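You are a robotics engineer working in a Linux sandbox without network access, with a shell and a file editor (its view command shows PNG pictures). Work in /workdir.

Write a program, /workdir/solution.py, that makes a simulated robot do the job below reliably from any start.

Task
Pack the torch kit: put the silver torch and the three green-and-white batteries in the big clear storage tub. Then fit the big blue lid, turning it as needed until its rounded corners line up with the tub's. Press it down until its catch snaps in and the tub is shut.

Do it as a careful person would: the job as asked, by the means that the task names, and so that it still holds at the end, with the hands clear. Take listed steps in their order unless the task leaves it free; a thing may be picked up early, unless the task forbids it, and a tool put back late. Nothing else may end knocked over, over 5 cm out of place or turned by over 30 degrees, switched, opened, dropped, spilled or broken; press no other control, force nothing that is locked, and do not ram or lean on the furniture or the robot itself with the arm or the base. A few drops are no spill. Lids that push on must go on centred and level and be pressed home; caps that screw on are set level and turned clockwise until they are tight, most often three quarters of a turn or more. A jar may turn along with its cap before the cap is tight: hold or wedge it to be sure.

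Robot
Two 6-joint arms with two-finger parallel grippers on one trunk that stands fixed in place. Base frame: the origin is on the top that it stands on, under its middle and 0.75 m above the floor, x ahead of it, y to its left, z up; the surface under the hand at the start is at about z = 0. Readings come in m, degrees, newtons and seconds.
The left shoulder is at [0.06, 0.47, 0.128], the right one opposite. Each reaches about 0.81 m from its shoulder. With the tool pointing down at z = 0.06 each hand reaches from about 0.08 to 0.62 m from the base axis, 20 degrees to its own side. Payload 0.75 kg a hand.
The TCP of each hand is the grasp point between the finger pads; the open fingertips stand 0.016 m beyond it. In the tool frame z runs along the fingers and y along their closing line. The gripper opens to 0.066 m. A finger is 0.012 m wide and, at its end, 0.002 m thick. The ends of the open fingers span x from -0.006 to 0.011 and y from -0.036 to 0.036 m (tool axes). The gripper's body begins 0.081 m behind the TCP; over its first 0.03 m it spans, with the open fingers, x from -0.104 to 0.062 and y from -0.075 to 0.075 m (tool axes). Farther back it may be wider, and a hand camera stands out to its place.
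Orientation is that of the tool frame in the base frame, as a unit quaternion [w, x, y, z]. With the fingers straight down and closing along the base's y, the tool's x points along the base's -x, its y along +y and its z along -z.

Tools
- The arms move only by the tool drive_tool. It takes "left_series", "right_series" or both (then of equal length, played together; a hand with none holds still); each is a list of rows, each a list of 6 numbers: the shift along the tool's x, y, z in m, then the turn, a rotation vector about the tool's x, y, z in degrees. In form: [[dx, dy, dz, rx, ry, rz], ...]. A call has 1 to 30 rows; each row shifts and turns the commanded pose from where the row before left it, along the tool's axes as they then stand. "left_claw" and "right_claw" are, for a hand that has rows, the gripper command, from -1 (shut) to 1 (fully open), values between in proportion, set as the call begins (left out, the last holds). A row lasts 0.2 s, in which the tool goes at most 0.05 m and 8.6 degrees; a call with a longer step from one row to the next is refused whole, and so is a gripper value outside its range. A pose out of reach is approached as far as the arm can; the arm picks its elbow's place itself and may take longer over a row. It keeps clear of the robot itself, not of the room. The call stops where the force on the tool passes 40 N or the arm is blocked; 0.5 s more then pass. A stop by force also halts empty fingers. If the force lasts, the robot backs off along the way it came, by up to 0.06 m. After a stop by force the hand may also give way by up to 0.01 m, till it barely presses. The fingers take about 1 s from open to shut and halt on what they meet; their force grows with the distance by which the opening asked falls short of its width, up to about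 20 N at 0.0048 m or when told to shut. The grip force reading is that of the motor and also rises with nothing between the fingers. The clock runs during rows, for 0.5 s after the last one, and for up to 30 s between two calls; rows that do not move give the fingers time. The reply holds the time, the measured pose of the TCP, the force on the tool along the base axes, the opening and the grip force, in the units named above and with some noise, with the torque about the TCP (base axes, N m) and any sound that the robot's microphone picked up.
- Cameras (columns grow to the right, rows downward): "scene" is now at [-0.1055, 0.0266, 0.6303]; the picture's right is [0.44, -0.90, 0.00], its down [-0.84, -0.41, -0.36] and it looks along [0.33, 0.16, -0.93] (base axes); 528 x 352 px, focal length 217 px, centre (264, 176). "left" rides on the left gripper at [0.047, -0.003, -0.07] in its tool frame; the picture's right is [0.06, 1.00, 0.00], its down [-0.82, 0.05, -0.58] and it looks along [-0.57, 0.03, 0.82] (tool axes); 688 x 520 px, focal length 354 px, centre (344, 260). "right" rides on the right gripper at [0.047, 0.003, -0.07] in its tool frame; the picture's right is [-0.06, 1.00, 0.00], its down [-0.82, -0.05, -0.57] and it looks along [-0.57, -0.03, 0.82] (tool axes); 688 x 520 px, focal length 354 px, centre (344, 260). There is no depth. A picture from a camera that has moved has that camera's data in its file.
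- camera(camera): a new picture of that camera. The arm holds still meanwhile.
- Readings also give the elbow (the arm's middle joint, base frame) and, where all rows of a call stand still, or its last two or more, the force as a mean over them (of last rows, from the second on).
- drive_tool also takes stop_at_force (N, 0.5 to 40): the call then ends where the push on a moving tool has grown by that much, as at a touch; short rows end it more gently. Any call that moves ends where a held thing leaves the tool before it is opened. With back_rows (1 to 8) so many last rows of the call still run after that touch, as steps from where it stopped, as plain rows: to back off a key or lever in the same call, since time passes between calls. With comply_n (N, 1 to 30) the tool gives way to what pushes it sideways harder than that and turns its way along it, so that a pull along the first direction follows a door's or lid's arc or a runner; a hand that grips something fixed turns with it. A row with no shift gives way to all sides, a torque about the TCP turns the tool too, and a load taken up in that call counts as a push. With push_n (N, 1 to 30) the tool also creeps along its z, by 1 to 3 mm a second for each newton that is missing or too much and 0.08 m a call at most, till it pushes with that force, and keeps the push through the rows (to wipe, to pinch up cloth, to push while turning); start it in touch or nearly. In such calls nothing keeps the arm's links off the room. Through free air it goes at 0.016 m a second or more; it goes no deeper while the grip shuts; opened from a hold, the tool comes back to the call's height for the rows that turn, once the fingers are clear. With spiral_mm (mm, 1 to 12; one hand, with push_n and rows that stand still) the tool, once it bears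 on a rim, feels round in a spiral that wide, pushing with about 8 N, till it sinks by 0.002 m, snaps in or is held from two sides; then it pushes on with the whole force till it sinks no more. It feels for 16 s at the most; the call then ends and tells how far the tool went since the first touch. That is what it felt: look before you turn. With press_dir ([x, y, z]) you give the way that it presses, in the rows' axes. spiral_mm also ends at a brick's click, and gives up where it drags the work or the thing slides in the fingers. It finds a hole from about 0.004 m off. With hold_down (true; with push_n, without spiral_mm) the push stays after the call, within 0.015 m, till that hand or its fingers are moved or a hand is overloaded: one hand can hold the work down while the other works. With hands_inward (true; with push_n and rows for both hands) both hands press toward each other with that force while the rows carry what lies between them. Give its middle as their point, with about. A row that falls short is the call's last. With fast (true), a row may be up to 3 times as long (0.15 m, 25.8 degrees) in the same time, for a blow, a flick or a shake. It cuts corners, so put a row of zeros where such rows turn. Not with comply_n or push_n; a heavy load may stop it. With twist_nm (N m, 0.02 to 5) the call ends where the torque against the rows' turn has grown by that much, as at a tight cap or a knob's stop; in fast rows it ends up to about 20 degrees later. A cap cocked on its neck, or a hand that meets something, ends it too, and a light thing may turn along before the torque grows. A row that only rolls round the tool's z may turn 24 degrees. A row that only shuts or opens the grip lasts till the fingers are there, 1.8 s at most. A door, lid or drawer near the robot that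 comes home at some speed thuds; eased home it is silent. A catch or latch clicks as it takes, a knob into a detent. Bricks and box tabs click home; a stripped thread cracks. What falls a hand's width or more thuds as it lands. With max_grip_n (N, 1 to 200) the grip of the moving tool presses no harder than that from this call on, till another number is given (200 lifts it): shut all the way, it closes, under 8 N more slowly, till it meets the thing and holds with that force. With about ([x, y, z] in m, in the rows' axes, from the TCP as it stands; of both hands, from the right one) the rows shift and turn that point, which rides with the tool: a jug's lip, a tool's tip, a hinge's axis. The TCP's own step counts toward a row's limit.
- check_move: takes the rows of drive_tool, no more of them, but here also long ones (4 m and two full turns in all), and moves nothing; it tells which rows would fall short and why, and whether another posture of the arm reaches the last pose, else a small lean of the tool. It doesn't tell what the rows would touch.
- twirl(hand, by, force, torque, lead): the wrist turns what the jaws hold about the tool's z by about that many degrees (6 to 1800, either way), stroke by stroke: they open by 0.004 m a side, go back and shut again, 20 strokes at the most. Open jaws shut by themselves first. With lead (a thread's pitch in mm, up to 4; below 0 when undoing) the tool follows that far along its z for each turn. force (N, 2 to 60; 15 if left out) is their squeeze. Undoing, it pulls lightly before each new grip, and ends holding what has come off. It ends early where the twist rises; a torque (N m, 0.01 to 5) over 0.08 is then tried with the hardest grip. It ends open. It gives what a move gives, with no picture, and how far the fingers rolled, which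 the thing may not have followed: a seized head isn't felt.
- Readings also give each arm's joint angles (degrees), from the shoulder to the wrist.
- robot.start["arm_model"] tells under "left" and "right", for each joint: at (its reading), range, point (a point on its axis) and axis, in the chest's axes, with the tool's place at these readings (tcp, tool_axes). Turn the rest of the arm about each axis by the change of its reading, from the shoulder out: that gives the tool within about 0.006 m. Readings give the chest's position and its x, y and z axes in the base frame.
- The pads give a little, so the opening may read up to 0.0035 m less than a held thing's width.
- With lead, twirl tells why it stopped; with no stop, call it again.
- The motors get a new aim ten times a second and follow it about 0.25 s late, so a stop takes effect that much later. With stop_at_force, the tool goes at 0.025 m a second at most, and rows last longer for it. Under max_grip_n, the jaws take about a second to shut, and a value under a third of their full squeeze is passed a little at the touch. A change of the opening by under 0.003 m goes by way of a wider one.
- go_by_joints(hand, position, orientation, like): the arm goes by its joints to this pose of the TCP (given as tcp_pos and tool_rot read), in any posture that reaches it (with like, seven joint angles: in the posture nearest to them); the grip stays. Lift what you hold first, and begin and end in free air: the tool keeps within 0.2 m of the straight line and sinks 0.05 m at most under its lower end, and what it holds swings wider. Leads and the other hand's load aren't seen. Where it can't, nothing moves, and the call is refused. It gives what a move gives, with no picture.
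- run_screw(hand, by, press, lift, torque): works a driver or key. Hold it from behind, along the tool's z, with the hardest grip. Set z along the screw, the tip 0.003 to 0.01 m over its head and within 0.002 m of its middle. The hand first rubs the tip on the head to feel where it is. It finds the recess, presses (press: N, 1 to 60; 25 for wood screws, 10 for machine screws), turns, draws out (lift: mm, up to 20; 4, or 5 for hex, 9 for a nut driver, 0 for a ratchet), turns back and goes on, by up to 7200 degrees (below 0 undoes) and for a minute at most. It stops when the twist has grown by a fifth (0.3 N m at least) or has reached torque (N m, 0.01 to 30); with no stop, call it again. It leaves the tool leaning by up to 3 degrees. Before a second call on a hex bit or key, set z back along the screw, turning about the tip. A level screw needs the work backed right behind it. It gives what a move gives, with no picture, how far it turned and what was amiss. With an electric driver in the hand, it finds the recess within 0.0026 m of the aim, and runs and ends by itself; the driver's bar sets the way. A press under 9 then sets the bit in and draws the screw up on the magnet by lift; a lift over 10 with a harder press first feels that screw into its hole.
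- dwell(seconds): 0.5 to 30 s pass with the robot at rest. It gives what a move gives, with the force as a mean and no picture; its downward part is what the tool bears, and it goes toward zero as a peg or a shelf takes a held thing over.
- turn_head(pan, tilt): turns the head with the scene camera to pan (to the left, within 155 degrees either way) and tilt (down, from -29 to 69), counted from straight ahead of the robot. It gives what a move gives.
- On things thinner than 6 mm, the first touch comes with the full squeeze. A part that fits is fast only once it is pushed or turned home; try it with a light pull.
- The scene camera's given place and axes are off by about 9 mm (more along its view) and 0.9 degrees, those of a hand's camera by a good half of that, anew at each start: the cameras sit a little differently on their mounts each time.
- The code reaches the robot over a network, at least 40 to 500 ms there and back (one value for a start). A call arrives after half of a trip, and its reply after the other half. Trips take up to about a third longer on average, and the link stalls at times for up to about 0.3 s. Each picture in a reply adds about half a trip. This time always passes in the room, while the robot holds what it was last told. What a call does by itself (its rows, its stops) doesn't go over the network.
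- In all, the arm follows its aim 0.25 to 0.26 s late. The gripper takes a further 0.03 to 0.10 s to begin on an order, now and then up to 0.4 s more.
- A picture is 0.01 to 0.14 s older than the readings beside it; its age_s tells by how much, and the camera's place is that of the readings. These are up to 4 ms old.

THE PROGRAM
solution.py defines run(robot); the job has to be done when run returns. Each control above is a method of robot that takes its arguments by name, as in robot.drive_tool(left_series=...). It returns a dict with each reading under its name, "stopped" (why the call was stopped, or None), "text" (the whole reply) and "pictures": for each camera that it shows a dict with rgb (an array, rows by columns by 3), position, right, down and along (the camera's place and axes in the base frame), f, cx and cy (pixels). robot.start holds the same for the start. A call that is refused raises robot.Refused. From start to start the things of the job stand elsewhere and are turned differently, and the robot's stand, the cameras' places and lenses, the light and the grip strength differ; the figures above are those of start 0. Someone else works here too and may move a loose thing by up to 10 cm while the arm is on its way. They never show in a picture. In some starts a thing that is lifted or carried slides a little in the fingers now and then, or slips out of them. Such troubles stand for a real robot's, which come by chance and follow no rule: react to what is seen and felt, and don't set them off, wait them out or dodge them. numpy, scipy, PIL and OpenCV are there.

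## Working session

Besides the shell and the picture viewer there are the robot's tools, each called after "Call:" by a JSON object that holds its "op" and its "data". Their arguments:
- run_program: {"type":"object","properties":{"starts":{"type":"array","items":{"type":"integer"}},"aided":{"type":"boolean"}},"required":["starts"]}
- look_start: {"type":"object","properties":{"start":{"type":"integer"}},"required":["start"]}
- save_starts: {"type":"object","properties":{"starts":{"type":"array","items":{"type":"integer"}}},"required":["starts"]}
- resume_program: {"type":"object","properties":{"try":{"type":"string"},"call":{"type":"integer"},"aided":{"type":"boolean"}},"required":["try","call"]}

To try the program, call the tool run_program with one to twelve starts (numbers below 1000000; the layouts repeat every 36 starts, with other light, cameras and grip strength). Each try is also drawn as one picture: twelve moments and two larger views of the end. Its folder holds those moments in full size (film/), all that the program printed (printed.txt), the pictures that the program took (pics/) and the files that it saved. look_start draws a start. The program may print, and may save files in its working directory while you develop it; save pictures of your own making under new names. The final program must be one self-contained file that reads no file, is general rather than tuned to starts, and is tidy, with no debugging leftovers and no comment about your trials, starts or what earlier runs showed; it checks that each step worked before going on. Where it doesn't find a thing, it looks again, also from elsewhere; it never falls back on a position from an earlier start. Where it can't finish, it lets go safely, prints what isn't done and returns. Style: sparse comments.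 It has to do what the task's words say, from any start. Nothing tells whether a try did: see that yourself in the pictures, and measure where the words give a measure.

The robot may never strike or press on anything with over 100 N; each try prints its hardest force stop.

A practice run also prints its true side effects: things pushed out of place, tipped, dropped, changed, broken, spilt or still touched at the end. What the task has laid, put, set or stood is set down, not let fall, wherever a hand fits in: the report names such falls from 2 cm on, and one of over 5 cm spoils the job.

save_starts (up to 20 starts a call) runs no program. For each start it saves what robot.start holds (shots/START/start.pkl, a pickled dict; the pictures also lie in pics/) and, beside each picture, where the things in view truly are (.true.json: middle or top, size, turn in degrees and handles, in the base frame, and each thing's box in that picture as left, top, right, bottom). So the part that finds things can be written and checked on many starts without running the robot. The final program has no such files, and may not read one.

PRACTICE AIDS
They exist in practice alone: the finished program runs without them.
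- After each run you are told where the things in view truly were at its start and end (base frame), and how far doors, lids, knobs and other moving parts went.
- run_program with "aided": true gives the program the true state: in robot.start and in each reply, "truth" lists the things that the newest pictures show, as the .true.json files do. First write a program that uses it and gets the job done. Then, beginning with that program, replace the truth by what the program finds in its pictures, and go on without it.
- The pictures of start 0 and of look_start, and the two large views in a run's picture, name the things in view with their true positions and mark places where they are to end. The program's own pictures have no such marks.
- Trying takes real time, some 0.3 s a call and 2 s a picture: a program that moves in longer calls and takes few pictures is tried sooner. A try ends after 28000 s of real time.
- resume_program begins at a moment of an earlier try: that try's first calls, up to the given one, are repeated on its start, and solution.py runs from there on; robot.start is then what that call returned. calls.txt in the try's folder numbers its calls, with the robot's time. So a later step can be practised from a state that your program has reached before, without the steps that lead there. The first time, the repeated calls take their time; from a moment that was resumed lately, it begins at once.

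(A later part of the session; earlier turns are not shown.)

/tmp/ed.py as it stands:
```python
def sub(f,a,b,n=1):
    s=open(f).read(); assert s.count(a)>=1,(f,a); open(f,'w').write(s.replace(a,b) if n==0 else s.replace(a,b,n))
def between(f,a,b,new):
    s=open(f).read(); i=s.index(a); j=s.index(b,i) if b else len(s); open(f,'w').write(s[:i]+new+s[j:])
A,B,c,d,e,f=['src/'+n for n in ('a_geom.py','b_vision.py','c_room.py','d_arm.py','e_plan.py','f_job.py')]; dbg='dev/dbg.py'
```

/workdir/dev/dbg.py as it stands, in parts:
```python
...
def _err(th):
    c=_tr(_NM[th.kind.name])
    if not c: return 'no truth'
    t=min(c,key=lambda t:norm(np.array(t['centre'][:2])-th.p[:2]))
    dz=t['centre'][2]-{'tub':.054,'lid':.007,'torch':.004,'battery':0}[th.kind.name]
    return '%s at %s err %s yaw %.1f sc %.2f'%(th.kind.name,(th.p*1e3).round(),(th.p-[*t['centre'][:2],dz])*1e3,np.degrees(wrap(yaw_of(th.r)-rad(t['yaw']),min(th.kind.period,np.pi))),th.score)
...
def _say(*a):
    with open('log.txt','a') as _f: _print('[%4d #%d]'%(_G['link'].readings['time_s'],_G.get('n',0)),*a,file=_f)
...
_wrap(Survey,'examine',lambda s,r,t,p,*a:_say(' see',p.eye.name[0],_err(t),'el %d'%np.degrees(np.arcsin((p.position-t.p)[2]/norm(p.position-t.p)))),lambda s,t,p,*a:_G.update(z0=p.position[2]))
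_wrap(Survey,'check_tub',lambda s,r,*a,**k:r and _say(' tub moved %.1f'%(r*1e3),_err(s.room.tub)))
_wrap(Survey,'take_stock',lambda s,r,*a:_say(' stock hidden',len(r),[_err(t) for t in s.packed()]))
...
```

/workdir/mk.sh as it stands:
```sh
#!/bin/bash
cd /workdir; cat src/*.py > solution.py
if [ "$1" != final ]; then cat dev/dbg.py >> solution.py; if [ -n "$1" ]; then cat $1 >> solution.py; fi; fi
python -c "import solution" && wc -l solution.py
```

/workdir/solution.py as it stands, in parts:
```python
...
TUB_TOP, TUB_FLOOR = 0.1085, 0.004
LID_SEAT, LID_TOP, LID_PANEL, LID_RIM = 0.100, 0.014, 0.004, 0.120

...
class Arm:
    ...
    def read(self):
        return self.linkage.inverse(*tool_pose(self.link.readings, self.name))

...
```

View /tmp/sheet.png

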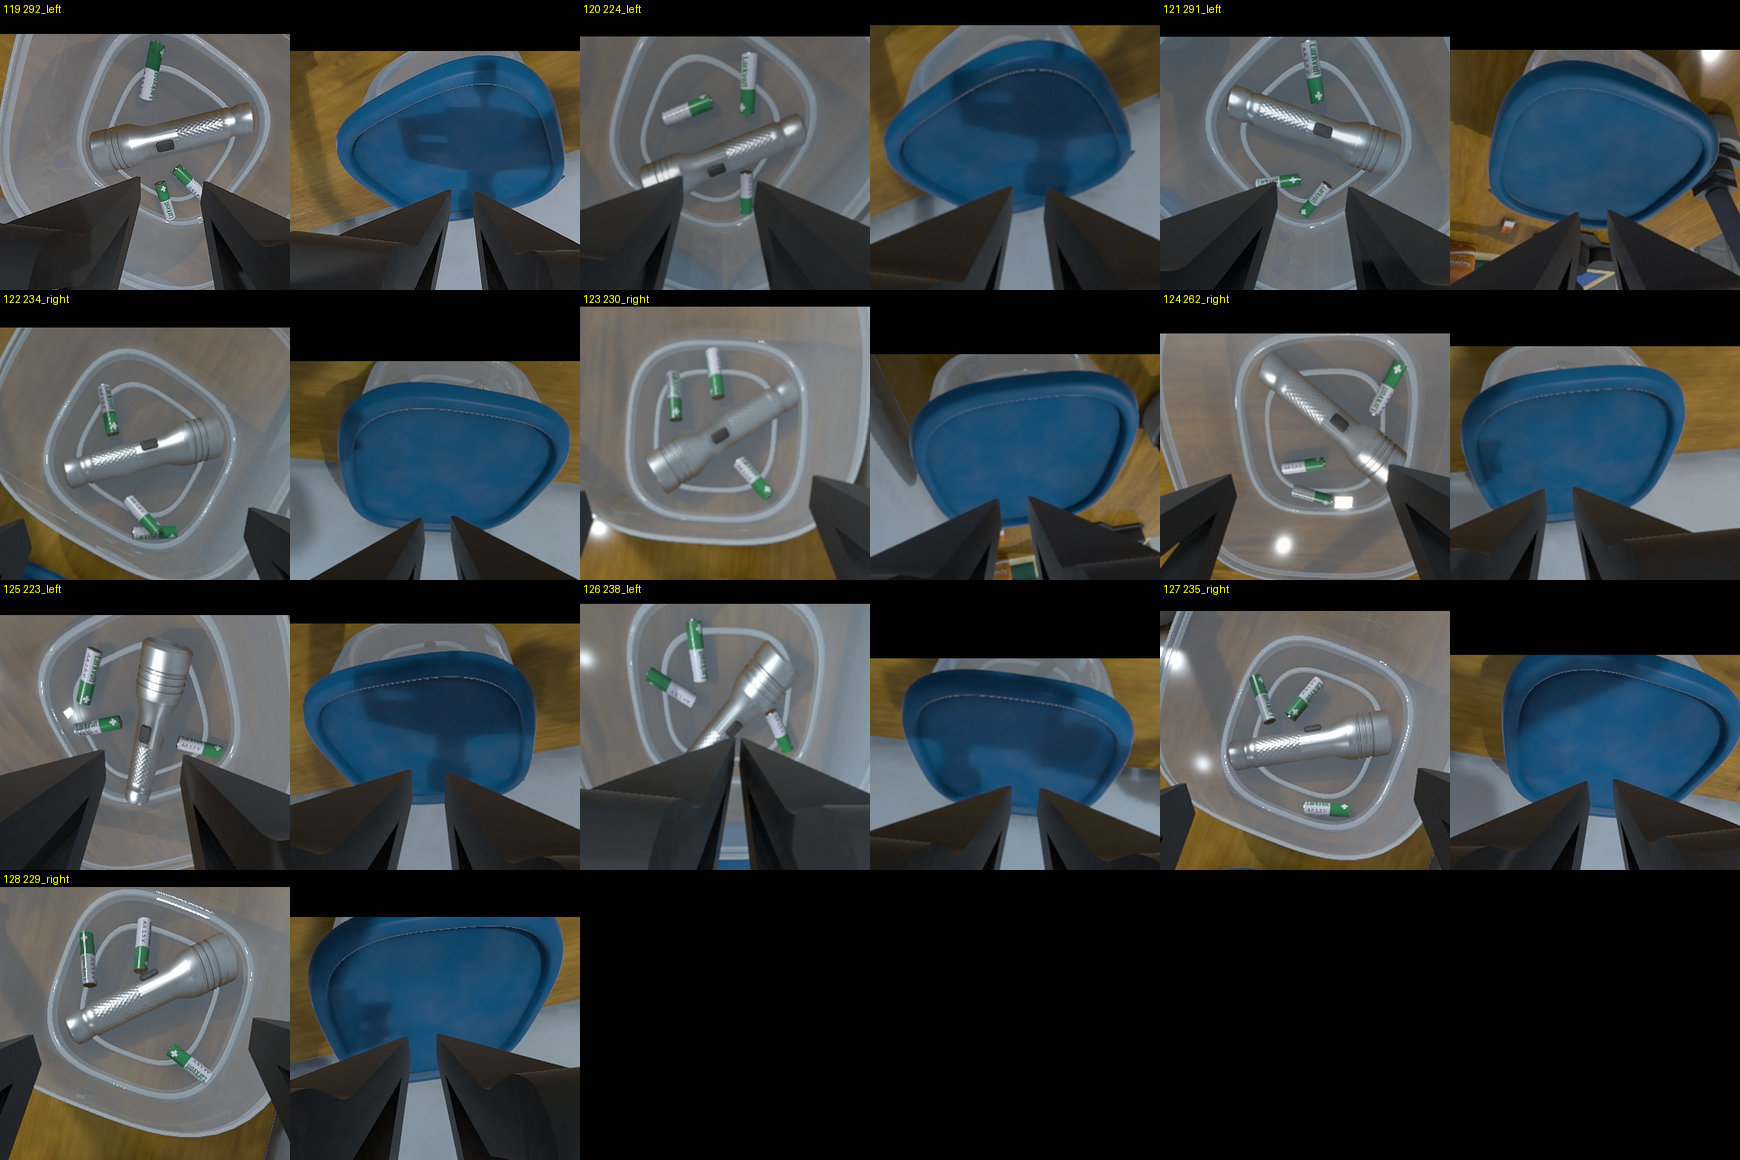

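```bash
cd /workdir; python - <<'E'
exec(open('/tmp/ed.py').read())
sub(A,"LID_SEAT, LID_TOP, LID_PANEL, LID_RIM = 0.100, 0.014, 0.004, 0.120","LID_SEAT, LID_PANEL, LID_RIM = 0.100, 0.004, 0.120")
E
./mk.sh final; rm -rf /tmp/src_045; cp -r src /tmp/src_045; mkdir -p dev/keep; cp solution.py dev/keep/sol_045.py
```

```text
2042 solution.py
```

Call:
{"op": "run_program", "data": {"starts": [129,130,131,132,133,134,135,136,137,138,139,140]}}

```text
start 129: the program ran to its end; ended at 547 s after 277 calls; force stops 0; side effects: none; picture: runs/045_start129/film.png
truly, at the start (base frame, m): torch middle [0.323, 0.157, 0.022], turned -131.0 degrees; clear storage tub middle [0.29, -0.056, 0.054], turned -90.0 degrees; battery middle [0.111, 0.188, 0.007], turned 7.0 degrees; battery middle [0.243, 0.36, 0.007], turned 100.0 degrees; battery middle [0.219, 0.421, 0.007], turned -25.0 degrees; eraser middle [0.34, 0.324, 0.006], turned -90.0 degrees; surface spray bottle trigger middle [0.294, 0.57, 0.18], turned to -0.0 degrees (shut 0.0, open 20.0); surface spray bottle middle [0.325, 0.57, 0.112], turned 0.0 degrees; blue tub lid middle [0.29, -0.346, 0.007], turned -90.0 degrees
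truly, at the end (base frame, m): torch middle [0.311, -0.066, 0.026], turned -144.0 degrees; clear storage tub middle [0.293, -0.054, 0.054], turned -90.0 degrees; battery middle [0.233, -0.047, 0.011], turned 106.0 degrees; battery middle [0.278, -0.03, 0.011], turned -81.0 degrees; battery middle [0.325, 0.007, 0.011], turned -89.0 degrees; surface spray bottle trigger middle [0.294, 0.57, 0.18], turned to -0.0 degrees (shut 0.0, open 20.0); surface spray bottle middle [0.325, 0.57, 0.112], turned 0.0 degrees; battery middle [0.344, -0.588, 0.011], turned -90.0 degrees; pink battery box lid middle [0.37, -0.61, 0.028], turned to -0.0 degrees (shut 0.0, open 110.0); eraser middle [0.34, 0.324, 0.006], turned -90.0 degrees; gift box lid middle [0.26, 0.77, 0.087], turned -84.0 degrees; pink battery box middle [0.37, -0.61, 0.011], turned -90.0 degrees; battery middle [0.396, -0.598, 0.011], turned -89.0 degrees; battery middle [0.369, -0.635, 0.011], turned -93.0 degrees; gift box middle [0.26, 0.77, 0.039], turned -84.0 degrees
truly, parts that move: surface spray bottle trigger turns from 0 (shut) to 20 (open) degrees: -0 at the start, -0 to -0 on the way, -0 at the end; pink battery box lid turns from 0 (shut) to 110 (open) degrees: -0 at the start, -0 to -0 on the way, -0 at the end
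The tub is shut.

start 130: the program ran to its end; ended at 709 s after 354 calls; force stops 0; side effects: none; picture: runs/045_start130/film.png
truly, at the start (base frame, m): torch middle [0.184, 0.116, 0.022], turned 159.0 degrees; clear storage tub middle [0.266, -0.079, 0.054], turned -89.0 degrees; battery middle [0.217, 0.237, 0.007], turned 39.0 degrees; battery middle [0.378, 0.272, 0.007], turned 173.0 degrees; battery middle [0.24, 0.385, 0.007], turned -7.0 degrees; eraser middle [0.34, 0.325, 0.006], turned -90.0 degrees; surface spray bottle trigger middle [0.294, 0.57, 0.18], turned to -0.0 degrees (shut 0.0, open 20.0); blue tub lid middle [0.29, -0.345, 0.007], turned -90.0 degrees; surface spray bottle middle [0.325, 0.57, 0.112], turned 0.0 degrees
truly, at the end (base frame, m): torch middle [0.263, -0.092, 0.026], turned 44.0 degrees; clear storage tub middle [0.267, -0.084, 0.054], turned -89.0 degrees; battery middle [0.294, -0.138, 0.011], turned 113.0 degrees; battery middle [0.205, -0.064, 0.011], turned 105.0 degrees; battery middle [0.329, -0.14, 0.011], turned 80.0 degrees; surface spray bottle middle [0.325, 0.57, 0.112], turned 0.0 degrees; battery middle [0.344, -0.588, 0.011], turned -90.0 degrees; pink battery box lid middle [0.37, -0.61, 0.028], turned to -0.0 degrees (shut 0.0, open 110.0); eraser middle [0.34, 0.325, 0.006], turned -90.0 degrees; pink battery box middle [0.37, -0.61, 0.011], turned -90.0 degrees; battery middle [0.396, -0.598, 0.011], turned -89.0 degrees; battery middle [0.369, -0.635, 0.011], turned -93.0 degrees; blue tub lid middle [0.267, -0.084, 0.107], turned -87.0 degrees
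truly, parts that move: surface spray bottle trigger turns from 0 (shut) to 20 (open) degrees: -0 at the start, -0 to -0 on the way, -0 at the end; pink battery box lid turns from 0 (shut) to 110 (open) degrees: -0 at the start, -0 to -0 on the way, -0 at the end; catch slides from 0 (shut) to 2 (open) mm: -0 at the start, -0 to -0 on the way, -0 at the end
Setback: stopped in row 11 (right hand): the held thing left the tool; the commanded pose is now the measured one
The tub is shut.

start 131: the program ran to its end; ended at 640 s after 313 calls; force stops 0; side effects: none; picture: runs/045_start131/film.png
truly, at the start (base frame, m): torch middle [0.25, 0.205, 0.022], turned 2.0 degrees; clear storage tub middle [0.211, -0.048, 0.054], turned -99.0 degrees; battery middle [0.193, 0.148, 0.007], turned 9.0 degrees; battery middle [0.371, 0.278, 0.007], turned -2.0 degrees; battery middle [0.276, 0.31, 0.007], turned -152.0 degrees; eraser middle [0.34, 0.343, 0.006], turned -90.0 degrees; surface spray bottle trigger middle [0.294, 0.57, 0.18], turned to -0.0 degrees (shut 0.0, open 20.0); blue tub lid middle [0.29, -0.327, 0.007], turned -90.0 degrees; surface spray bottle middle [0.325, 0.57, 0.112], turned 0.0 degrees
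truly, at the end (base frame, m): torch middle [0.215, -0.045, 0.026], turned 35.0 degrees; clear storage tub middle [0.215, -0.038, 0.054], turned -99.0 degrees; battery middle [0.19, 0.007, 0.011], turned -92.0 degrees; surface spray bottle trigger middle [0.294, 0.57, 0.18], turned to -0.0 degrees (shut 0.0, open 20.0); surface spray bottle middle [0.325, 0.57, 0.112], turned 0.0 degrees; eraser middle [0.34, 0.343, 0.006], turned -90.0 degrees; battery middle [0.344, -0.588, 0.011], turned -90.0 degrees; pink battery box lid middle [0.37, -0.61, 0.028], turned to -0.0 degrees (shut 0.0, open 110.0); pink battery box middle [0.37, -0.61, 0.011], turned -90.0 degrees; battery middle [0.396, -0.598, 0.011], turned -89.0 degrees; battery middle [0.369, -0.635, 0.011], turned -93.0 degrees; gift box middle [0.26, 0.77, 0.039], turned -84.0 degrees
truly, parts that move: surface spray bottle trigger turns from 0 (shut) to 20 (open) degrees: -0 at the start, -0 to -0 on the way, -0 at the end; pink battery box lid turns from 0 (shut) to 110 (open) degrees: -0 at the start, -0 to -0 on the way, -0 at the end
Setback: the tub does not stay in place
The tub is shut.

start 132: the program ran to its end; ended at 568 s after 272 calls; force stops 0; side effects: none; picture: runs/045_start132/film.png
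truly, at the start (base frame, m): torch middle [0.28, 0.232, 0.022], turned -90.0 degrees; clear storage tub middle [0.29, 0.032, 0.054], turned -90.0 degrees; battery middle [0.263, 0.441, 0.007], turned -115.0 degrees; battery middle [0.201, 0.248, 0.007], turned -60.0 degrees; battery middle [0.159, 0.415, 0.007], turned 160.0 degrees; blue tub lid middle [0.29, -0.258, 0.007], turned -90.0 degrees; eraser middle [0.34, 0.412, 0.006], turned -90.0 degrees; surface spray bottle trigger middle [0.294, 0.52, 0.18], turned to -0.0 degrees (shut 0.0, open 20.0)
truly, at the end (base frame, m): torch middle [0.289, 0.029, 0.026], turned -40.0 degrees; clear storage tub middle [0.293, 0.026, 0.054], turned -91.0 degrees; battery middle [0.253, -0.029, 0.011], turned -168.0 degrees; surface spray bottle trigger middle [0.294, 0.52, 0.18], turned to -0.0 degrees (shut 0.0, open 20.0); surface spray bottle middle [0.325, 0.52, 0.112], turned 0.0 degrees; eraser middle [0.34, 0.412, 0.006], turned -90.0 degrees; gift box lid middle [0.26, 0.72, 0.087], turned -84.0 degrees; battery middle [0.345, -0.638, 0.011], turned -90.0 degrees; pink battery box lid middle [0.37, -0.659, 0.028], turned to -0.0 degrees (shut 0.0, open 110.0); gift box middle [0.26, 0.72, 0.039], turned -84.0 degrees; pink battery box middle [0.37, -0.659, 0.011], turned -90.0 degrees; battery middle [0.396, -0.648, 0.011], turned -89.0 degrees; battery middle [0.369, -0.685, 0.011], turned -93.0 degrees
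truly, parts that move: surface spray bottle trigger turns from 0 (shut) to 20 (open) degrees: -0 at the start, -0 to -0 on the way, -0 at the end; pink battery box lid turns from 0 (shut) to 110 (open) degrees: -0 at the start, -0 to -0 on the way, -0 at the end
The tub is shut.

start 133: the program ran to its end; ended at 722 s after 344 calls; force stops 0; side effects: none; picture: runs/045_start133/film.png
truly, at the start (base frame, m): torch middle [0.312, 0.293, 0.022], turned -8.0 degrees; clear storage tub middle [0.282, 0.068, 0.054], turned -95.0 degrees; battery middle [0.186, 0.5, 0.007], turned -20.0 degrees; battery middle [0.3, 0.38, 0.007], turned 145.0 degrees; battery middle [0.147, 0.41, 0.007], turned 29.0 degrees; blue tub lid middle [0.29, -0.203, 0.007], turned -90.0 degrees
truly, at the end (base frame, m): clear storage tub middle [0.29, 0.047, 0.054], turned -94.0 degrees; battery middle [0.221, 0.054, 0.011], turned -137.0 degrees; surface spray bottle trigger middle [0.294, 0.57, 0.18], turned to -0.0 degrees (shut 0.0, open 20.0); surface spray bottle middle [0.325, 0.57, 0.112], turned 0.0 degrees; eraser middle [0.34, 0.467, 0.006], turned -90.0 degrees; battery middle [0.345, -0.588, 0.011], turned -90.0 degrees; pink battery box lid middle [0.37, -0.609, 0.028], turned to -0.0 degrees (shut 0.0, open 110.0); pink battery box middle [0.37, -0.609, 0.011], turned -90.0 degrees; gift box lid middle [0.26, 0.77, 0.087], turned -84.0 degrees; battery middle [0.369, -0.635, 0.011], turned -93.0 degrees; battery middle [0.396, -0.598, 0.011], turned -89.0 degrees; gift box middle [0.26, 0.77, 0.039], turned -84.0 degrees
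truly, parts that move: surface spray bottle trigger turns from 0 (shut) to 20 (open) degrees: -0 at the start, -0 to -0 on the way, -0 at the end; pink battery box lid turns from 0 (shut) to 110 (open) degrees: -0 at the start, -0 to -0 on the way, -0 at the end
The tub is shut.

start 134: the program ran to its end; ended at 605 s after 335 calls; force stops 0; side effects: none; picture: runs/045_start134/film.png
truly, at the start (base frame, m): torch middle [0.22, 0.22, 0.022], turned -90.0 degrees; clear storage tub middle [0.23, 0.02, 0.054], turned -90.0 degrees; battery middle [0.156, 0.185, 0.007], turned 93.0 degrees; battery middle [0.346, 0.382, 0.007], turned -120.0 degrees; battery middle [0.226, 0.401, 0.007], turned -173.0 degrees; surface spray bottle trigger middle [0.294, 0.57, 0.18], turned to -0.0 degrees (shut 0.0, open 20.0); pink battery box lid middle [0.37, -0.609, 0.028], turned to -0.0 degrees (shut 0.0, open 110.0); battery middle [0.345, -0.588, 0.011], turned -90.0 degrees; battery middle [0.396, -0.598, 0.011], turned -89.0 degrees; pink battery box middle [0.37, -0.609, 0.011], turned -90.0 degrees; eraser middle [0.28, 0.4, 0.006], turned -90.0 degrees; battery middle [0.369, -0.635, 0.011], turned -93.0 degrees; surface spray bottle middle [0.325, 0.57, 0.112], turned 0.0 degrees; blue tub lid middle [0.23, -0.27, 0.007], turned -90.0 degrees
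truly, at the end (base frame, m): clear storage tub middle [0.237, 0.014, 0.054], turned -91.0 degrees; surface spray bottle trigger middle [0.294, 0.57, 0.18], turned to -0.0 degrees (shut 0.0, open 20.0); surface spray bottle middle [0.325, 0.57, 0.112], turned 0.0 degrees; eraser middle [0.28, 0.4, 0.006], turned -90.0 degrees; battery middle [0.345, -0.588, 0.011], turned -90.0 degrees; pink battery box lid middle [0.37, -0.609, 0.028], turned to -0.0 degrees (shut 0.0, open 110.0); pink battery box middle [0.37, -0.609, 0.011], turned -90.0 degrees; gift box lid middle [0.26, 0.77, 0.087], turned -84.0 degrees; battery middle [0.396, -0.598, 0.011], turned -89.0 degrees; battery middle [0.369, -0.635, 0.011], turned -93.0 degrees; gift box middle [0.26, 0.77, 0.039], turned -84.0 degrees
truly, parts that move: surface spray bottle trigger turns from 0 (shut) to 20 (open) degrees: -0 at the start, -0 to -0 on the way, -0 at the end; pink battery box lid turns from 0 (shut) to 110 (open) degrees: -0 at the start, -0 to -0 on the way, -0 at the end
The tub is shut.

start 135: the program ran to its end; ended at 482 s after 266 calls; force stops 0; side effects: none; picture: runs/045_start135/film.png
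truly, at the start (base frame, m): torch middle [0.312, 0.15, 0.022], turned 70.0 degrees; clear storage tub middle [0.29, -0.07, 0.054], turned -90.0 degrees; battery middle [0.198, 0.097, 0.007], turned -88.0 degrees; battery middle [0.266, 0.355, 0.007], turned 45.0 degrees; battery middle [0.221, 0.239, 0.007], turned -72.0 degrees; eraser middle [0.34, 0.31, 0.006], turned -90.0 degrees; blue tub lid middle [0.29, -0.36, 0.007], turned -90.0 degrees; surface spray bottle trigger middle [0.294, 0.52, 0.18], turned to -0.0 degrees (shut 0.0, open 20.0)
truly, at the end (base frame, m): torch middle [0.293, -0.072, 0.026], turned 53.0 degrees; clear storage tub middle [0.292, -0.066, 0.054], turned -91.0 degrees; battery middle [0.355, -0.107, 0.011], turned -53.0 degrees; battery middle [0.321, -0.139, 0.011], turned -29.0 degrees; battery middle [0.243, -0.056, 0.011], turned -62.0 degrees; surface spray bottle trigger middle [0.294, 0.52, 0.18], turned to -0.0 degrees (shut 0.0, open 20.0); surface spray bottle middle [0.325, 0.52, 0.112], turned 0.0 degrees; gift box lid middle [0.26, 0.72, 0.087], turned -84.0 degrees; battery middle [0.344, -0.638, 0.011], turned -90.0 degrees; eraser middle [0.34, 0.31, 0.006], turned -90.0 degrees; pink battery box lid middle [0.37, -0.66, 0.028], turned to -0.0 degrees (shut 0.0, open 110.0); gift box middle [0.26, 0.72, 0.039], turned -84.0 degrees; pink battery box middle [0.37, -0.66, 0.011], turned -90.0 degrees; battery middle [0.396, -0.648, 0.011], turned -89.0 degrees; battery middle [0.369, -0.685, 0.011], turned -93.0 degrees
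truly, parts that move: surface spray bottle trigger turns from 0 (shut) to 20 (open) degrees: -0 at the start, -0 to -0 on the way, -0 at the end; pink battery box lid turns from 0 (shut) to 110 (open) degrees: -0 at the start, -0 to -0 on the way, -0 at the end
The tub is shut.

start 136: the program ran to its end; ended at 655 s after 304 calls; force stops 0; side effects: none; picture: runs/045_start136/film.png
truly, at the start (base frame, m): torch middle [0.151, 0.146, 0.022], turned 171.0 degrees; clear storage tub middle [0.29, -0.045, 0.054], turned -90.0 degrees; battery middle [0.274, 0.37, 0.007], turned -141.0 degrees; battery middle [0.381, 0.244, 0.007], turned 40.0 degrees; battery middle [0.312, 0.425, 0.007], turned 21.0 degrees; eraser middle [0.34, 0.335, 0.006], turned -90.0 degrees; surface spray bottle trigger middle [0.294, 0.57, 0.18], turned to -0.0 degrees (shut 0.0, open 20.0); pink battery box lid middle [0.37, -0.609, 0.028], turned to -0.0 degrees (shut 0.0, open 110.0); battery middle [0.345, -0.588, 0.011], turned -90.0 degrees; surface spray bottle middle [0.325, 0.57, 0.112], turned 0.0 degrees; blue tub lid middle [0.29, -0.335, 0.007], turned -90.0 degrees; battery middle [0.396, -0.598, 0.011], turned -89.0 degrees; pink battery box middle [0.37, -0.609, 0.011], turned -90.0 degrees; battery middle [0.369, -0.635, 0.011], turned -93.0 degrees
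truly, at the end (base frame, m): clear storage tub middle [0.286, -0.036, 0.054], turned -91.0 degrees; battery middle [0.329, 0.003, 0.011], turned 84.0 degrees; surface spray bottle trigger middle [0.294, 0.57, 0.18], turned to -0.0 degrees (shut 0.0, open 20.0); surface spray bottle middle [0.325, 0.57, 0.112], turned 0.0 degrees; battery middle [0.345, -0.588, 0.011], turned -90.0 degrees; pink battery box lid middle [0.37, -0.609, 0.028], turned to -0.0 degrees (shut 0.0, open 110.0); eraser middle [0.34, 0.335, 0.006], turned -90.0 degrees; pink battery box middle [0.37, -0.609, 0.011], turned -90.0 degrees; battery middle [0.396, -0.598, 0.011], turned -89.0 degrees; battery middle [0.369, -0.635, 0.011], turned -93.0 degrees; gift box middle [0.26, 0.77, 0.039], turned -84.0 degrees
truly, parts that move: surface spray bottle trigger turns from 0 (shut) to 20 (open) degrees: -0 at the start, -0 to -0 on the way, -0 at the end; pink battery box lid turns from 0 (shut) to 110 (open) degrees: -0 at the start, -0 to -0 on the way, -0 at the end
Setback: something is in the way
The tub is shut.

start 137: the program ran to its end; ended at 633 s after 308 calls; force stops 0; side effects: none; picture: runs/045_start137/film.png
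truly, at the start (base frame, m): torch middle [0.314, 0.108, 0.022], turned 1.0 degrees; clear storage tub middle [0.302, -0.059, 0.054], turned 91.0 degrees; battery middle [0.216, 0.236, 0.007], turned 118.0 degrees; battery middle [0.343, 0.215, 0.007], turned 156.0 degrees; battery middle [0.132, 0.21, 0.007], turned 130.0 degrees; eraser middle [0.34, 0.342, 0.006], turned -90.0 degrees; blue tub lid middle [0.29, -0.328, 0.007], turned -90.0 degrees
truly, at the end (base frame, m): torch middle [0.287, -0.069, 0.026], turned 45.0 degrees; clear storage tub middle [0.292, -0.059, 0.054], turned 92.0 degrees; battery middle [0.345, -0.113, 0.011], turned -54.0 degrees; battery middle [0.246, -0.037, 0.011], turned 108.0 degrees; battery middle [0.284, 0.012, 0.011], turned 149.0 degrees; surface spray bottle trigger middle [0.294, 0.57, 0.18], turned to -0.0 degrees (shut 0.0, open 20.0); surface spray bottle middle [0.325, 0.57, 0.112], turned 0.0 degrees; battery middle [0.344, -0.588, 0.011], turned -90.0 degrees; pink battery box lid middle [0.37, -0.61, 0.028], turned to -0.0 degrees (shut 0.0, open 110.0); eraser middle [0.34, 0.342, 0.006], turned -90.0 degrees; pink battery box middle [0.37, -0.61, 0.011], turned -90.0 degrees; gift box lid middle [0.26, 0.77, 0.087], turned -84.0 degrees; battery middle [0.396, -0.598, 0.011], turned -89.0 degrees; battery middle [0.369, -0.635, 0.011], turned -93.0 degrees; gift box middle [0.26, 0.77, 0.039], turned -84.0 degrees
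truly, parts that move: surface spray bottle trigger turns from 0 (shut) to 20 (open) degrees: -0 at the start, -0 to -0 on the way, -0 at the end; pink battery box lid turns from 0 (shut) to 110 (open) degrees: -0 at the start, -0 to -0 on the way, -0 at the end
The tub is shut.

start 138: the program ran to its end; ended at 631 s after 353 calls; force stops 0; side effects: none; picture: runs/045_start138/film.png
truly, at the start (base frame, m): torch middle [0.149, 0.225, 0.022], turned 2.0 degrees; clear storage tub middle [0.266, 0.062, 0.054], turned 88.0 degrees; battery middle [0.21, 0.445, 0.007], turned 176.0 degrees; battery middle [0.329, 0.297, 0.007], turned -66.0 degrees; battery middle [0.106, 0.358, 0.007], turned 18.0 degrees; surface spray bottle trigger middle [0.294, 0.57, 0.18], turned to -0.0 degrees (shut 0.0, open 20.0); eraser middle [0.297, 0.4, 0.006], turned -90.0 degrees; surface spray bottle middle [0.325, 0.57, 0.112], turned 0.0 degrees; pink battery box lid middle [0.37, -0.609, 0.028], turned to -0.0 degrees (shut 0.0, open 110.0); battery middle [0.345, -0.588, 0.011], turned -90.0 degrees; battery middle [0.396, -0.598, 0.011], turned -89.0 degrees; pink battery box middle [0.37, -0.609, 0.011], turned -90.0 degrees; battery middle [0.369, -0.635, 0.011], turned -93.0 degrees; blue tub lid middle [0.247, -0.27, 0.007], turned -90.0 degrees
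truly, at the end (base frame, m): torch middle [0.26, 0.072, 0.026], turned -44.0 degrees; clear storage tub middle [0.261, 0.067, 0.054], turned 88.0 degrees; surface spray bottle trigger middle [0.294, 0.57, 0.18], turned to -0.0 degrees (shut 0.0, open 20.0); surface spray bottle middle [0.325, 0.57, 0.112], turned 0.0 degrees; eraser middle [0.297, 0.4, 0.006], turned -90.0 degrees; battery middle [0.345, -0.588, 0.011], turned -90.0 degrees; pink battery box lid middle [0.37, -0.609, 0.028], turned to -0.0 degrees (shut 0.0, open 110.0); pink battery box middle [0.37, -0.609, 0.011], turned -90.0 degrees; battery middle [0.396, -0.598, 0.011], turned -89.0 degrees; battery middle [0.369, -0.635, 0.011], turned -93.0 degrees; gift box lid middle [0.26, 0.77, 0.087], turned -84.0 degrees; gift box middle [0.26, 0.77, 0.039], turned -84.0 degrees
truly, parts that move: surface spray bottle trigger turns from 0 (shut) to 20 (open) degrees: -0 at the start, -0 to -0 on the way, -0 at the end; pink battery box lid turns from 0 (shut) to 110 (open) degrees: -0 at the start, -0 to -0 on the way, -0 at the end
Setback: the tub does not stay in place
Setback: the tub has been moved
Setback: the lid is not under the hand
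The tub is shut.

start 139: the program ran to its end; ended at 746 s after 399 calls; force stops 0; side effects: none; picture: runs/045_start139/film.png
truly, at the start (base frame, m): torch middle [0.28, 0.135, 0.022], turned -90.0 degrees; clear storage tub middle [0.29, -0.065, 0.054], turned -90.0 degrees; battery middle [0.373, 0.257, 0.007], turned 19.0 degrees; battery middle [0.347, 0.155, 0.007], turned -156.0 degrees; battery middle [0.375, 0.32, 0.007], turned 82.0 degrees; eraser middle [0.34, 0.315, 0.006], turned -90.0 degrees; surface spray bottle trigger middle [0.294, 0.52, 0.18], turned to -0.0 degrees (shut 0.0, open 20.0); surface spray bottle middle [0.325, 0.52, 0.112], turned 0.0 degrees; blue tub lid middle [0.29, -0.355, 0.007], turned -90.0 degrees
truly, at the end (base frame, m): torch middle [0.307, -0.09, 0.025], turned 39.0 degrees; clear storage tub middle [0.294, -0.065, 0.054], turned -90.0 degrees; battery middle [0.295, -0.035, 0.011], turned -93.0 degrees; battery middle [0.237, -0.057, 0.011], turned -41.0 degrees; battery middle [0.267, -0.01, 0.011], turned -89.0 degrees; surface spray bottle trigger middle [0.294, 0.52, 0.18], turned to -0.0 degrees (shut 0.0, open 20.0); surface spray bottle middle [0.325, 0.52, 0.112], turned 0.0 degrees; gift box lid middle [0.26, 0.72, 0.087], turned -84.0 degrees; battery middle [0.344, -0.638, 0.011], turned -90.0 degrees; eraser middle [0.34, 0.315, 0.006], turned -90.0 degrees; pink battery box lid middle [0.37, -0.66, 0.028], turned to -0.0 degrees (shut 0.0, open 110.0); gift box middle [0.26, 0.72, 0.039], turned -84.0 degrees; pink battery box middle [0.37, -0.66, 0.011], turned -90.0 degrees; battery middle [0.396, -0.648, 0.011], turned -89.0 degrees; battery middle [0.369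, -0.685, 0.011], turned -93.0 degrees
truly, parts that move: surface spray bottle trigger turns from 0 (shut) to 20 (open) degrees: -0 at the start, -0 to -0 on the way, -0 at the end; pink battery box lid turns from 0 (shut) to 110 (open) degrees: -0 at the start, -0 to -0 on the way, -0 at the end
Setback: stopped in row 1 (right hand): the held thing left the tool; the commanded pose is now the measured one
The tub is shut.

start 140: the program ran to its end; ended at 1061 s after 513 calls; force stops 0; side effects: none; picture: runs/045_start140/film.png
truly, at the start (base frame, m): torch middle [0.327, 0.094, 0.022], turned -178.0 degrees; clear storage tub middle [0.29, -0.101, 0.054], turned -90.0 degrees; battery middle [0.379, 0.169, 0.007], turned 152.0 degrees; battery middle [0.218, 0.163, 0.007], turned 39.0 degrees; battery middle [0.169, 0.31, 0.007], turned -139.0 degrees; eraser middle [0.34, 0.279, 0.006], turned -90.0 degrees; blue tub lid middle [0.29, -0.391, 0.007], turned -90.0 degrees
truly, at the end (base frame, m): torch middle [0.301, -0.128, 0.026], turned 51.0 degrees; clear storage tub middle [0.287, -0.105, 0.054], turned -90.0 degrees; battery middle [0.269, -0.035, 0.011], turned 22.0 degrees; battery middle [0.251, -0.07, 0.011], turned 19.0 degrees; surface spray bottle trigger middle [0.294, 0.57, 0.18], turned to -0.0 degrees (shut 0.0, open 20.0); surface spray bottle middle [0.325, 0.57, 0.112], turned 0.0 degrees; battery middle [0.345, -0.588, 0.011], turned -90.0 degrees; pink battery box lid middle [0.37, -0.609, 0.028], turned to -0.0 degrees (shut 0.0, open 110.0); pink battery box middle [0.37, -0.609, 0.011], turned -90.0 degrees; battery middle [0.396, -0.598, 0.011], turned -89.0 degrees; battery middle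 [0.369, -0.635, 0.011], turned -93.0 degrees; eraser middle [0.34, 0.279, 0.006], turned -90.0 degrees; gift box middle [0.26, 0.77, 0.039], turned -84.0 degrees; blue tub lid middle [0.287, -0.105, 0.107], turned -93.0 degrees
truly, parts that move: surface spray bottle trigger turns from 0 (shut) to 20 (open) degrees: -0 at the start, -0 to -0 on the way, -0 at the end; pink battery box lid turns from 0 (shut) to 110 (open) degrees: -0 at the start, -0 to -0 on the way, -0 at the end; catch slides from 0 (shut) to 2 (open) mm: -0 at the start, -0 to -0 on the way, -0 at the end
Setback: the tub does not stay in place
The tub is shut.
```

```bash
cd /workdir; python dev/sheet.py 045
```

```text
(no output)
```

View /tmp/sheet.png

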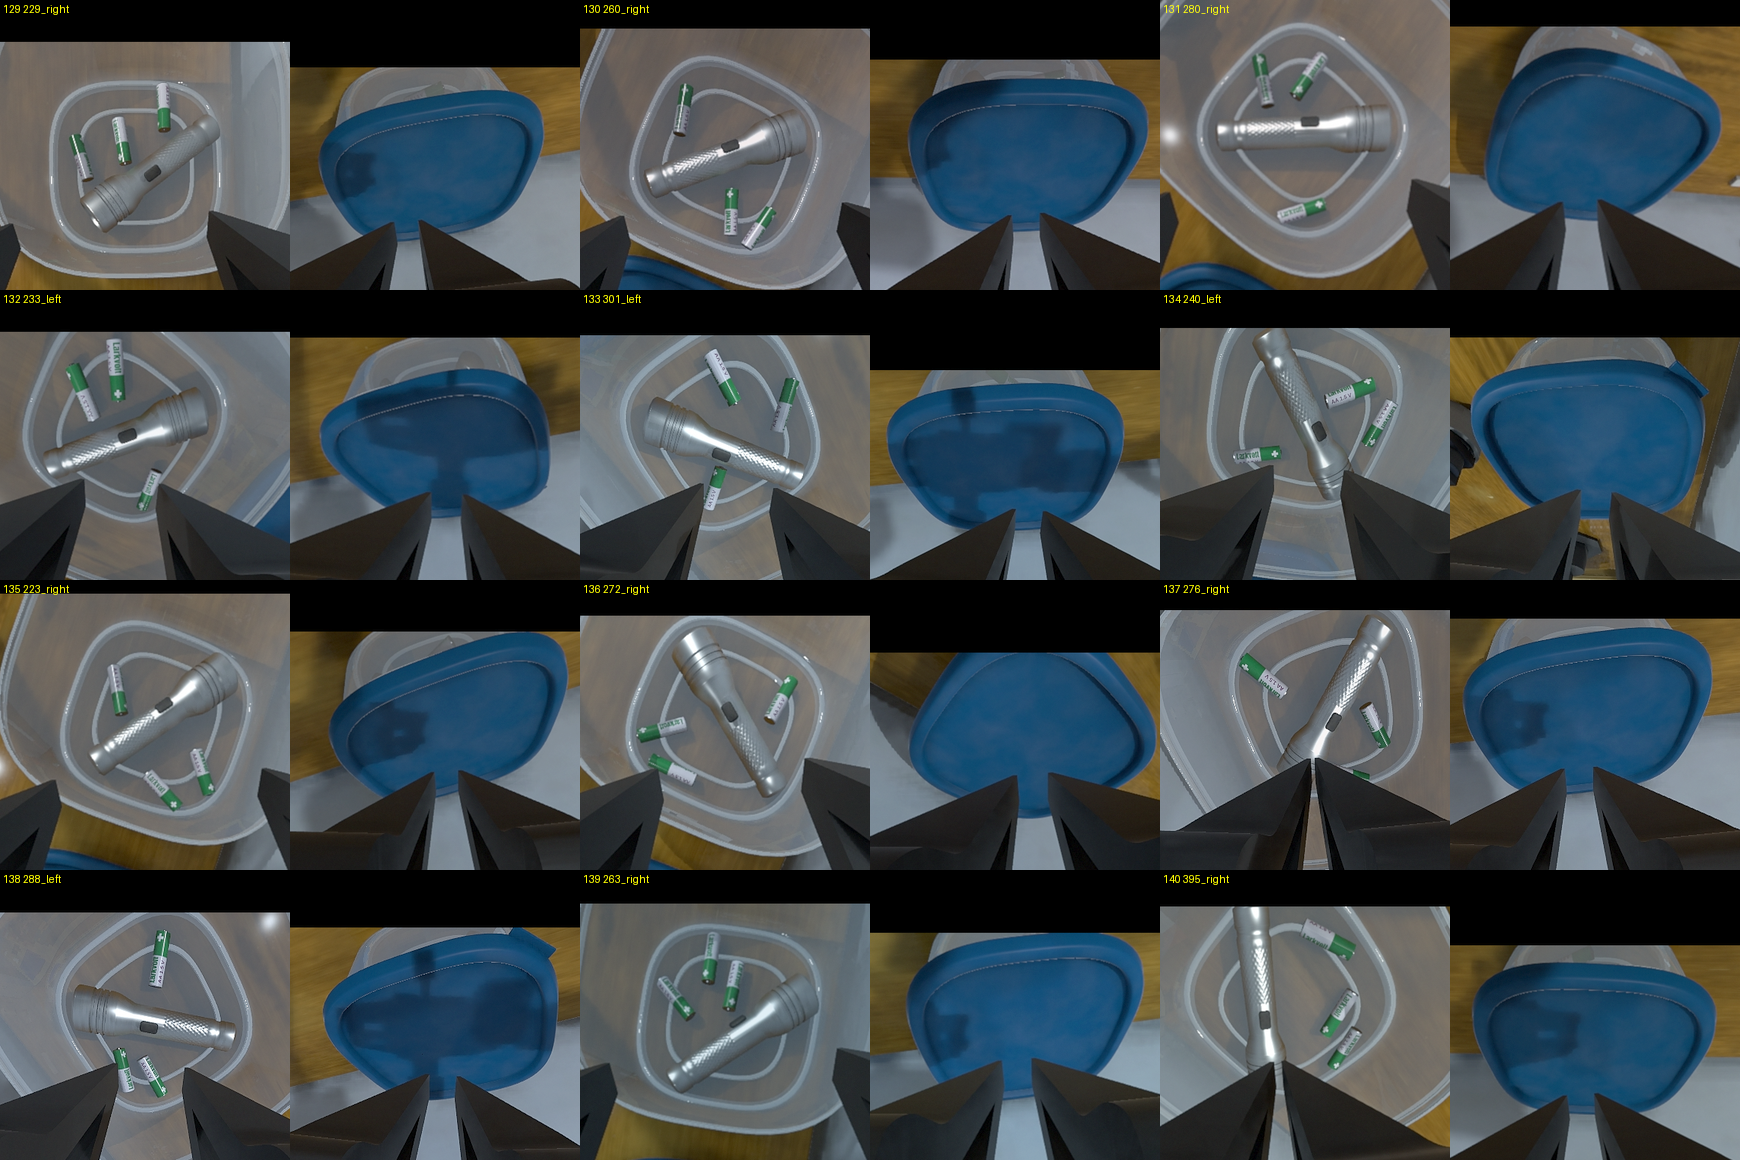

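```bash
cd /workdir; python - <<'E'
exec(open('/tmp/ed.py').read())
sub(dbg,"r and _say(' tub moved %.1f'%(r*1e3),_err(s.room.tub)))","r and _say(' tub moved %.1f'%(r*1e3),[p.eye.name[0] for p in a[0]],a[1:],_err(s.room.tub)))")
E
./mk.sh
```

```text
2168 solution.py
```

Call:
{"op": "run_program", "data": {"starts": [131,138,140,136], "aided": true}}

```text
start 131: the program ran to its end; ended at 538 s after 260 calls; force stops 0; side effects: none; picture: runs/046_start131/film.png
truly, at the start (base frame, m): torch middle [0.25, 0.205, 0.022], turned 2.0 degrees; clear storage tub middle [0.211, -0.048, 0.054], turned -99.0 degrees; battery middle [0.193, 0.148, 0.007], turned 9.0 degrees; battery middle [0.371, 0.278, 0.007], turned -2.0 degrees; battery middle [0.276, 0.31, 0.007], turned -152.0 degrees; eraser middle [0.34, 0.343, 0.006], turned -90.0 degrees; surface spray bottle trigger middle [0.294, 0.57, 0.18], turned to -0.0 degrees (shut 0.0, open 20.0); blue tub lid middle [0.29, -0.327, 0.007], turned -90.0 degrees; surface spray bottle middle [0.325, 0.57, 0.112], turned 0.0 degrees
truly, at the end (base frame, m): clear storage tub middle [0.213, -0.035, 0.054], turned -98.0 degrees; battery middle [0.182, 0.039, 0.011], turned -134.0 degrees; surface spray bottle trigger middle [0.294, 0.57, 0.18], turned to -0.0 degrees (shut 0.0, open 20.0); surface spray bottle middle [0.325, 0.57, 0.112], turned 0.0 degrees; eraser middle [0.34, 0.343, 0.006], turned -90.0 degrees; battery middle [0.344, -0.588, 0.011], turned -90.0 degrees; pink battery box lid middle [0.37, -0.61, 0.028], turned to -0.0 degrees (shut 0.0, open 110.0); pink battery box middle [0.37, -0.61, 0.011], turned -90.0 degrees; battery middle [0.396, -0.598, 0.011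], turned -89.0 degrees; battery middle [0.369, -0.635, 0.011], turned -93.0 degrees; gift box middle [0.26, 0.77, 0.039], turned -84.0 degrees
truly, parts that move: surface spray bottle trigger turns from 0 (shut) to 20 (open) degrees: -0 at the start, -0 to -0 on the way, -0 at the end; pink battery box lid turns from 0 (shut) to 110 (open) degrees: -0 at the start, -0 to -0 on the way, -0 at the end
The tub is shut.

start 138: the program ran to its end; ended at 574 s after 310 calls; force stops 0; side effects: none; picture: runs/046_start138/film.png
truly, at the start (base frame, m): torch middle [0.149, 0.225, 0.022], turned 2.0 degrees; clear storage tub middle [0.266, 0.062, 0.054], turned 88.0 degrees; battery middle [0.21, 0.445, 0.007], turned 176.0 degrees; battery middle [0.329, 0.297, 0.007], turned -66.0 degrees; battery middle [0.106, 0.358, 0.007], turned 18.0 degrees; surface spray bottle trigger middle [0.294, 0.57, 0.18], turned to -0.0 degrees (shut 0.0, open 20.0); eraser middle [0.297, 0.4, 0.006], turned -90.0 degrees; surface spray bottle middle [0.325, 0.57, 0.112], turned 0.0 degrees; pink battery box lid middle [0.37, -0.609, 0.028], turned to -0.0 degrees (shut 0.0, open 110.0); battery middle [0.345, -0.588, 0.011], turned -90.0 degrees; battery middle [0.396, -0.598, 0.011], turned -89.0 degrees; pink battery box middle [0.37, -0.609, 0.011], turned -90.0 degrees; battery middle [0.369, -0.635, 0.011], turned -93.0 degrees; blue tub lid middle [0.247, -0.27, 0.007], turned -90.0 degrees
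truly, at the end (base frame, m): torch middle [0.28, 0.047, 0.026], turned -29.0 degrees; clear storage tub middle [0.276, 0.044, 0.054], turned 89.0 degrees; surface spray bottle trigger middle [0.294, 0.57, 0.18], turned to -0.0 degrees (shut 0.0, open 20.0); surface spray bottle middle [0.325, 0.57, 0.112], turned 0.0 degrees; eraser middle [0.297, 0.4, 0.006], turned -90.0 degrees; battery middle [0.345, -0.588, 0.011], turned -90.0 degrees; pink battery box lid middle [0.37, -0.609, 0.028], turned to -0.0 degrees (shut 0.0, open 110.0); pink battery box middle [0.37, -0.609, 0.011], turned -90.0 degrees; battery middle [0.396, -0.598, 0.011], turned -89.0 degrees; battery middle [0.369, -0.635, 0.011], turned -93.0 degrees; gift box lid middle [0.26, 0.77, 0.087], turned -84.0 degrees; gift box middle [0.26, 0.77, 0.039], turned -84.0 degrees
truly, parts that move: surface spray bottle trigger turns from 0 (shut) to 20 (open) degrees: -0 at the start, -0 to -0 on the way, -0 at the end; pink battery box lid turns from 0 (shut) to 110 (open) degrees: -0 at the start, -0 to -0 on the way, -0 at the end
Setback: the lid is not under the hand
The tub is shut.

start 140: the program ran to its end; ended at 792 s after 379 calls; force stops 0; side effects: none; picture: runs/046_start140/film.png
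truly, at the start (base frame, m): torch middle [0.327, 0.094, 0.022], turned -178.0 degrees; clear storage tub middle [0.29, -0.101, 0.054], turned -90.0 degrees; battery middle [0.379, 0.169, 0.007], turned 152.0 degrees; battery middle [0.218, 0.163, 0.007], turned 39.0 degrees; battery middle [0.169, 0.31, 0.007], turned -139.0 degrees; eraser middle [0.34, 0.279, 0.006], turned -90.0 degrees; blue tub lid middle [0.29, -0.391, 0.007], turned -90.0 degrees
truly, at the end (base frame, m): torch middle [0.288, -0.123, 0.026], turned 138.0 degrees; clear storage tub middle [0.29, -0.099, 0.054], turned -89.0 degrees; battery middle [0.259, -0.147, 0.011], turned 149.0 degrees; battery middle [0.324, -0.054, 0.011], turned 91.0 degrees; surface spray bottle trigger middle [0.294, 0.57, 0.18], turned to -0.0 degrees (shut 0.0, open 20.0); surface spray bottle middle [0.325, 0.57, 0.112], turned 0.0 degrees; battery middle [0.345, -0.588, 0.011], turned -90.0 degrees; pink battery box lid middle [0.37, -0.609, 0.028], turned to -0.0 degrees (shut 0.0, open 110.0); pink battery box middle [0.37, -0.609, 0.011], turned -90.0 degrees; battery middle [0.396, -0.598, 0.011], turned -89.0 degrees; battery middle [0.369, -0.635, 0.011], turned -93.0 degrees; eraser middle [0.34, 0.279, 0.006], turned -90.0 degrees; gift box middle [0.26, 0.77, 0.039], turned -84.0 degrees; blue tub lid middle [0.29, -0.099, 0.107], turned -88.0 degrees
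truly, parts that move: surface spray bottle trigger turns from 0 (shut) to 20 (open) degrees: -0 at the start, -0 to -0 on the way, -0 at the end; pink battery box lid turns from 0 (shut) to 110 (open) degrees: -0 at the start, -0 to -0 on the way, -0 at the end; catch slides from 0 (shut) to 2 (open) mm: -0 at the start, -0 to -0 on the way, -0 at the end
The tub is shut.

start 136: the program ran to its end; ended at 654 s after 301 calls; force stops 0; side effects: none; picture: runs/046_start136/film.png
truly, at the start (base frame, m): torch middle [0.151, 0.146, 0.022], turned 171.0 degrees; clear storage tub middle [0.29, -0.045, 0.054], turned -90.0 degrees; battery middle [0.274, 0.37, 0.007], turned -141.0 degrees; battery middle [0.381, 0.244, 0.007], turned 40.0 degrees; battery middle [0.312, 0.425, 0.007], turned 21.0 degrees; eraser middle [0.34, 0.335, 0.006], turned -90.0 degrees; surface spray bottle trigger middle [0.294, 0.57, 0.18], turned to -0.0 degrees (shut 0.0, open 20.0); pink battery box lid middle [0.37, -0.609, 0.028], turned to -0.0 degrees (shut 0.0, open 110.0); battery middle [0.345, -0.588, 0.011], turned -90.0 degrees; surface spray bottle middle [0.325, 0.57, 0.112], turned 0.0 degrees; blue tub lid middle [0.29, -0.335, 0.007], turned -90.0 degrees; battery middle [0.396, -0.598, 0.011], turned -89.0 degrees; pink battery box middle [0.37, -0.609, 0.011], turned -90.0 degrees; battery middle [0.369, -0.635, 0.011], turned -93.0 degrees
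truly, at the end (base frame, m): torch middle [0.283, -0.037, 0.026], turned -44.0 degrees; clear storage tub middle [0.292, -0.045, 0.054], turned -90.0 degrees; battery middle [0.333, -0.009, 0.011], turned 85.0 degrees; surface spray bottle trigger middle [0.294, 0.57, 0.18], turned to -0.0 degrees (shut 0.0, open 20.0); surface spray bottle middle [0.325, 0.57, 0.112], turned 0.0 degrees; battery middle [0.345, -0.588, 0.011], turned -90.0 degrees; pink battery box lid middle [0.37, -0.609, 0.028], turned to -0.0 degrees (shut 0.0, open 110.0); eraser middle [0.34, 0.335, 0.006], turned -90.0 degrees; pink battery box middle [0.37, -0.609, 0.011], turned -90.0 degrees; battery middle [0.396, -0.598, 0.011], turned -89.0 degrees; battery middle [0.369, -0.635, 0.011], turned -93.0 degrees; gift box middle [0.26, 0.77, 0.039], turned -84.0 degrees
truly, parts that move: surface spray bottle trigger turns from 0 (shut) to 20 (open) degrees: -0 at the start, -0 to -0 on the way, -0 at the end; pink battery box lid turns from 0 (shut) to 110 (open) degrees: -0 at the start, -0 to -0 on the way, -0 at the end
The tub is shut.
```

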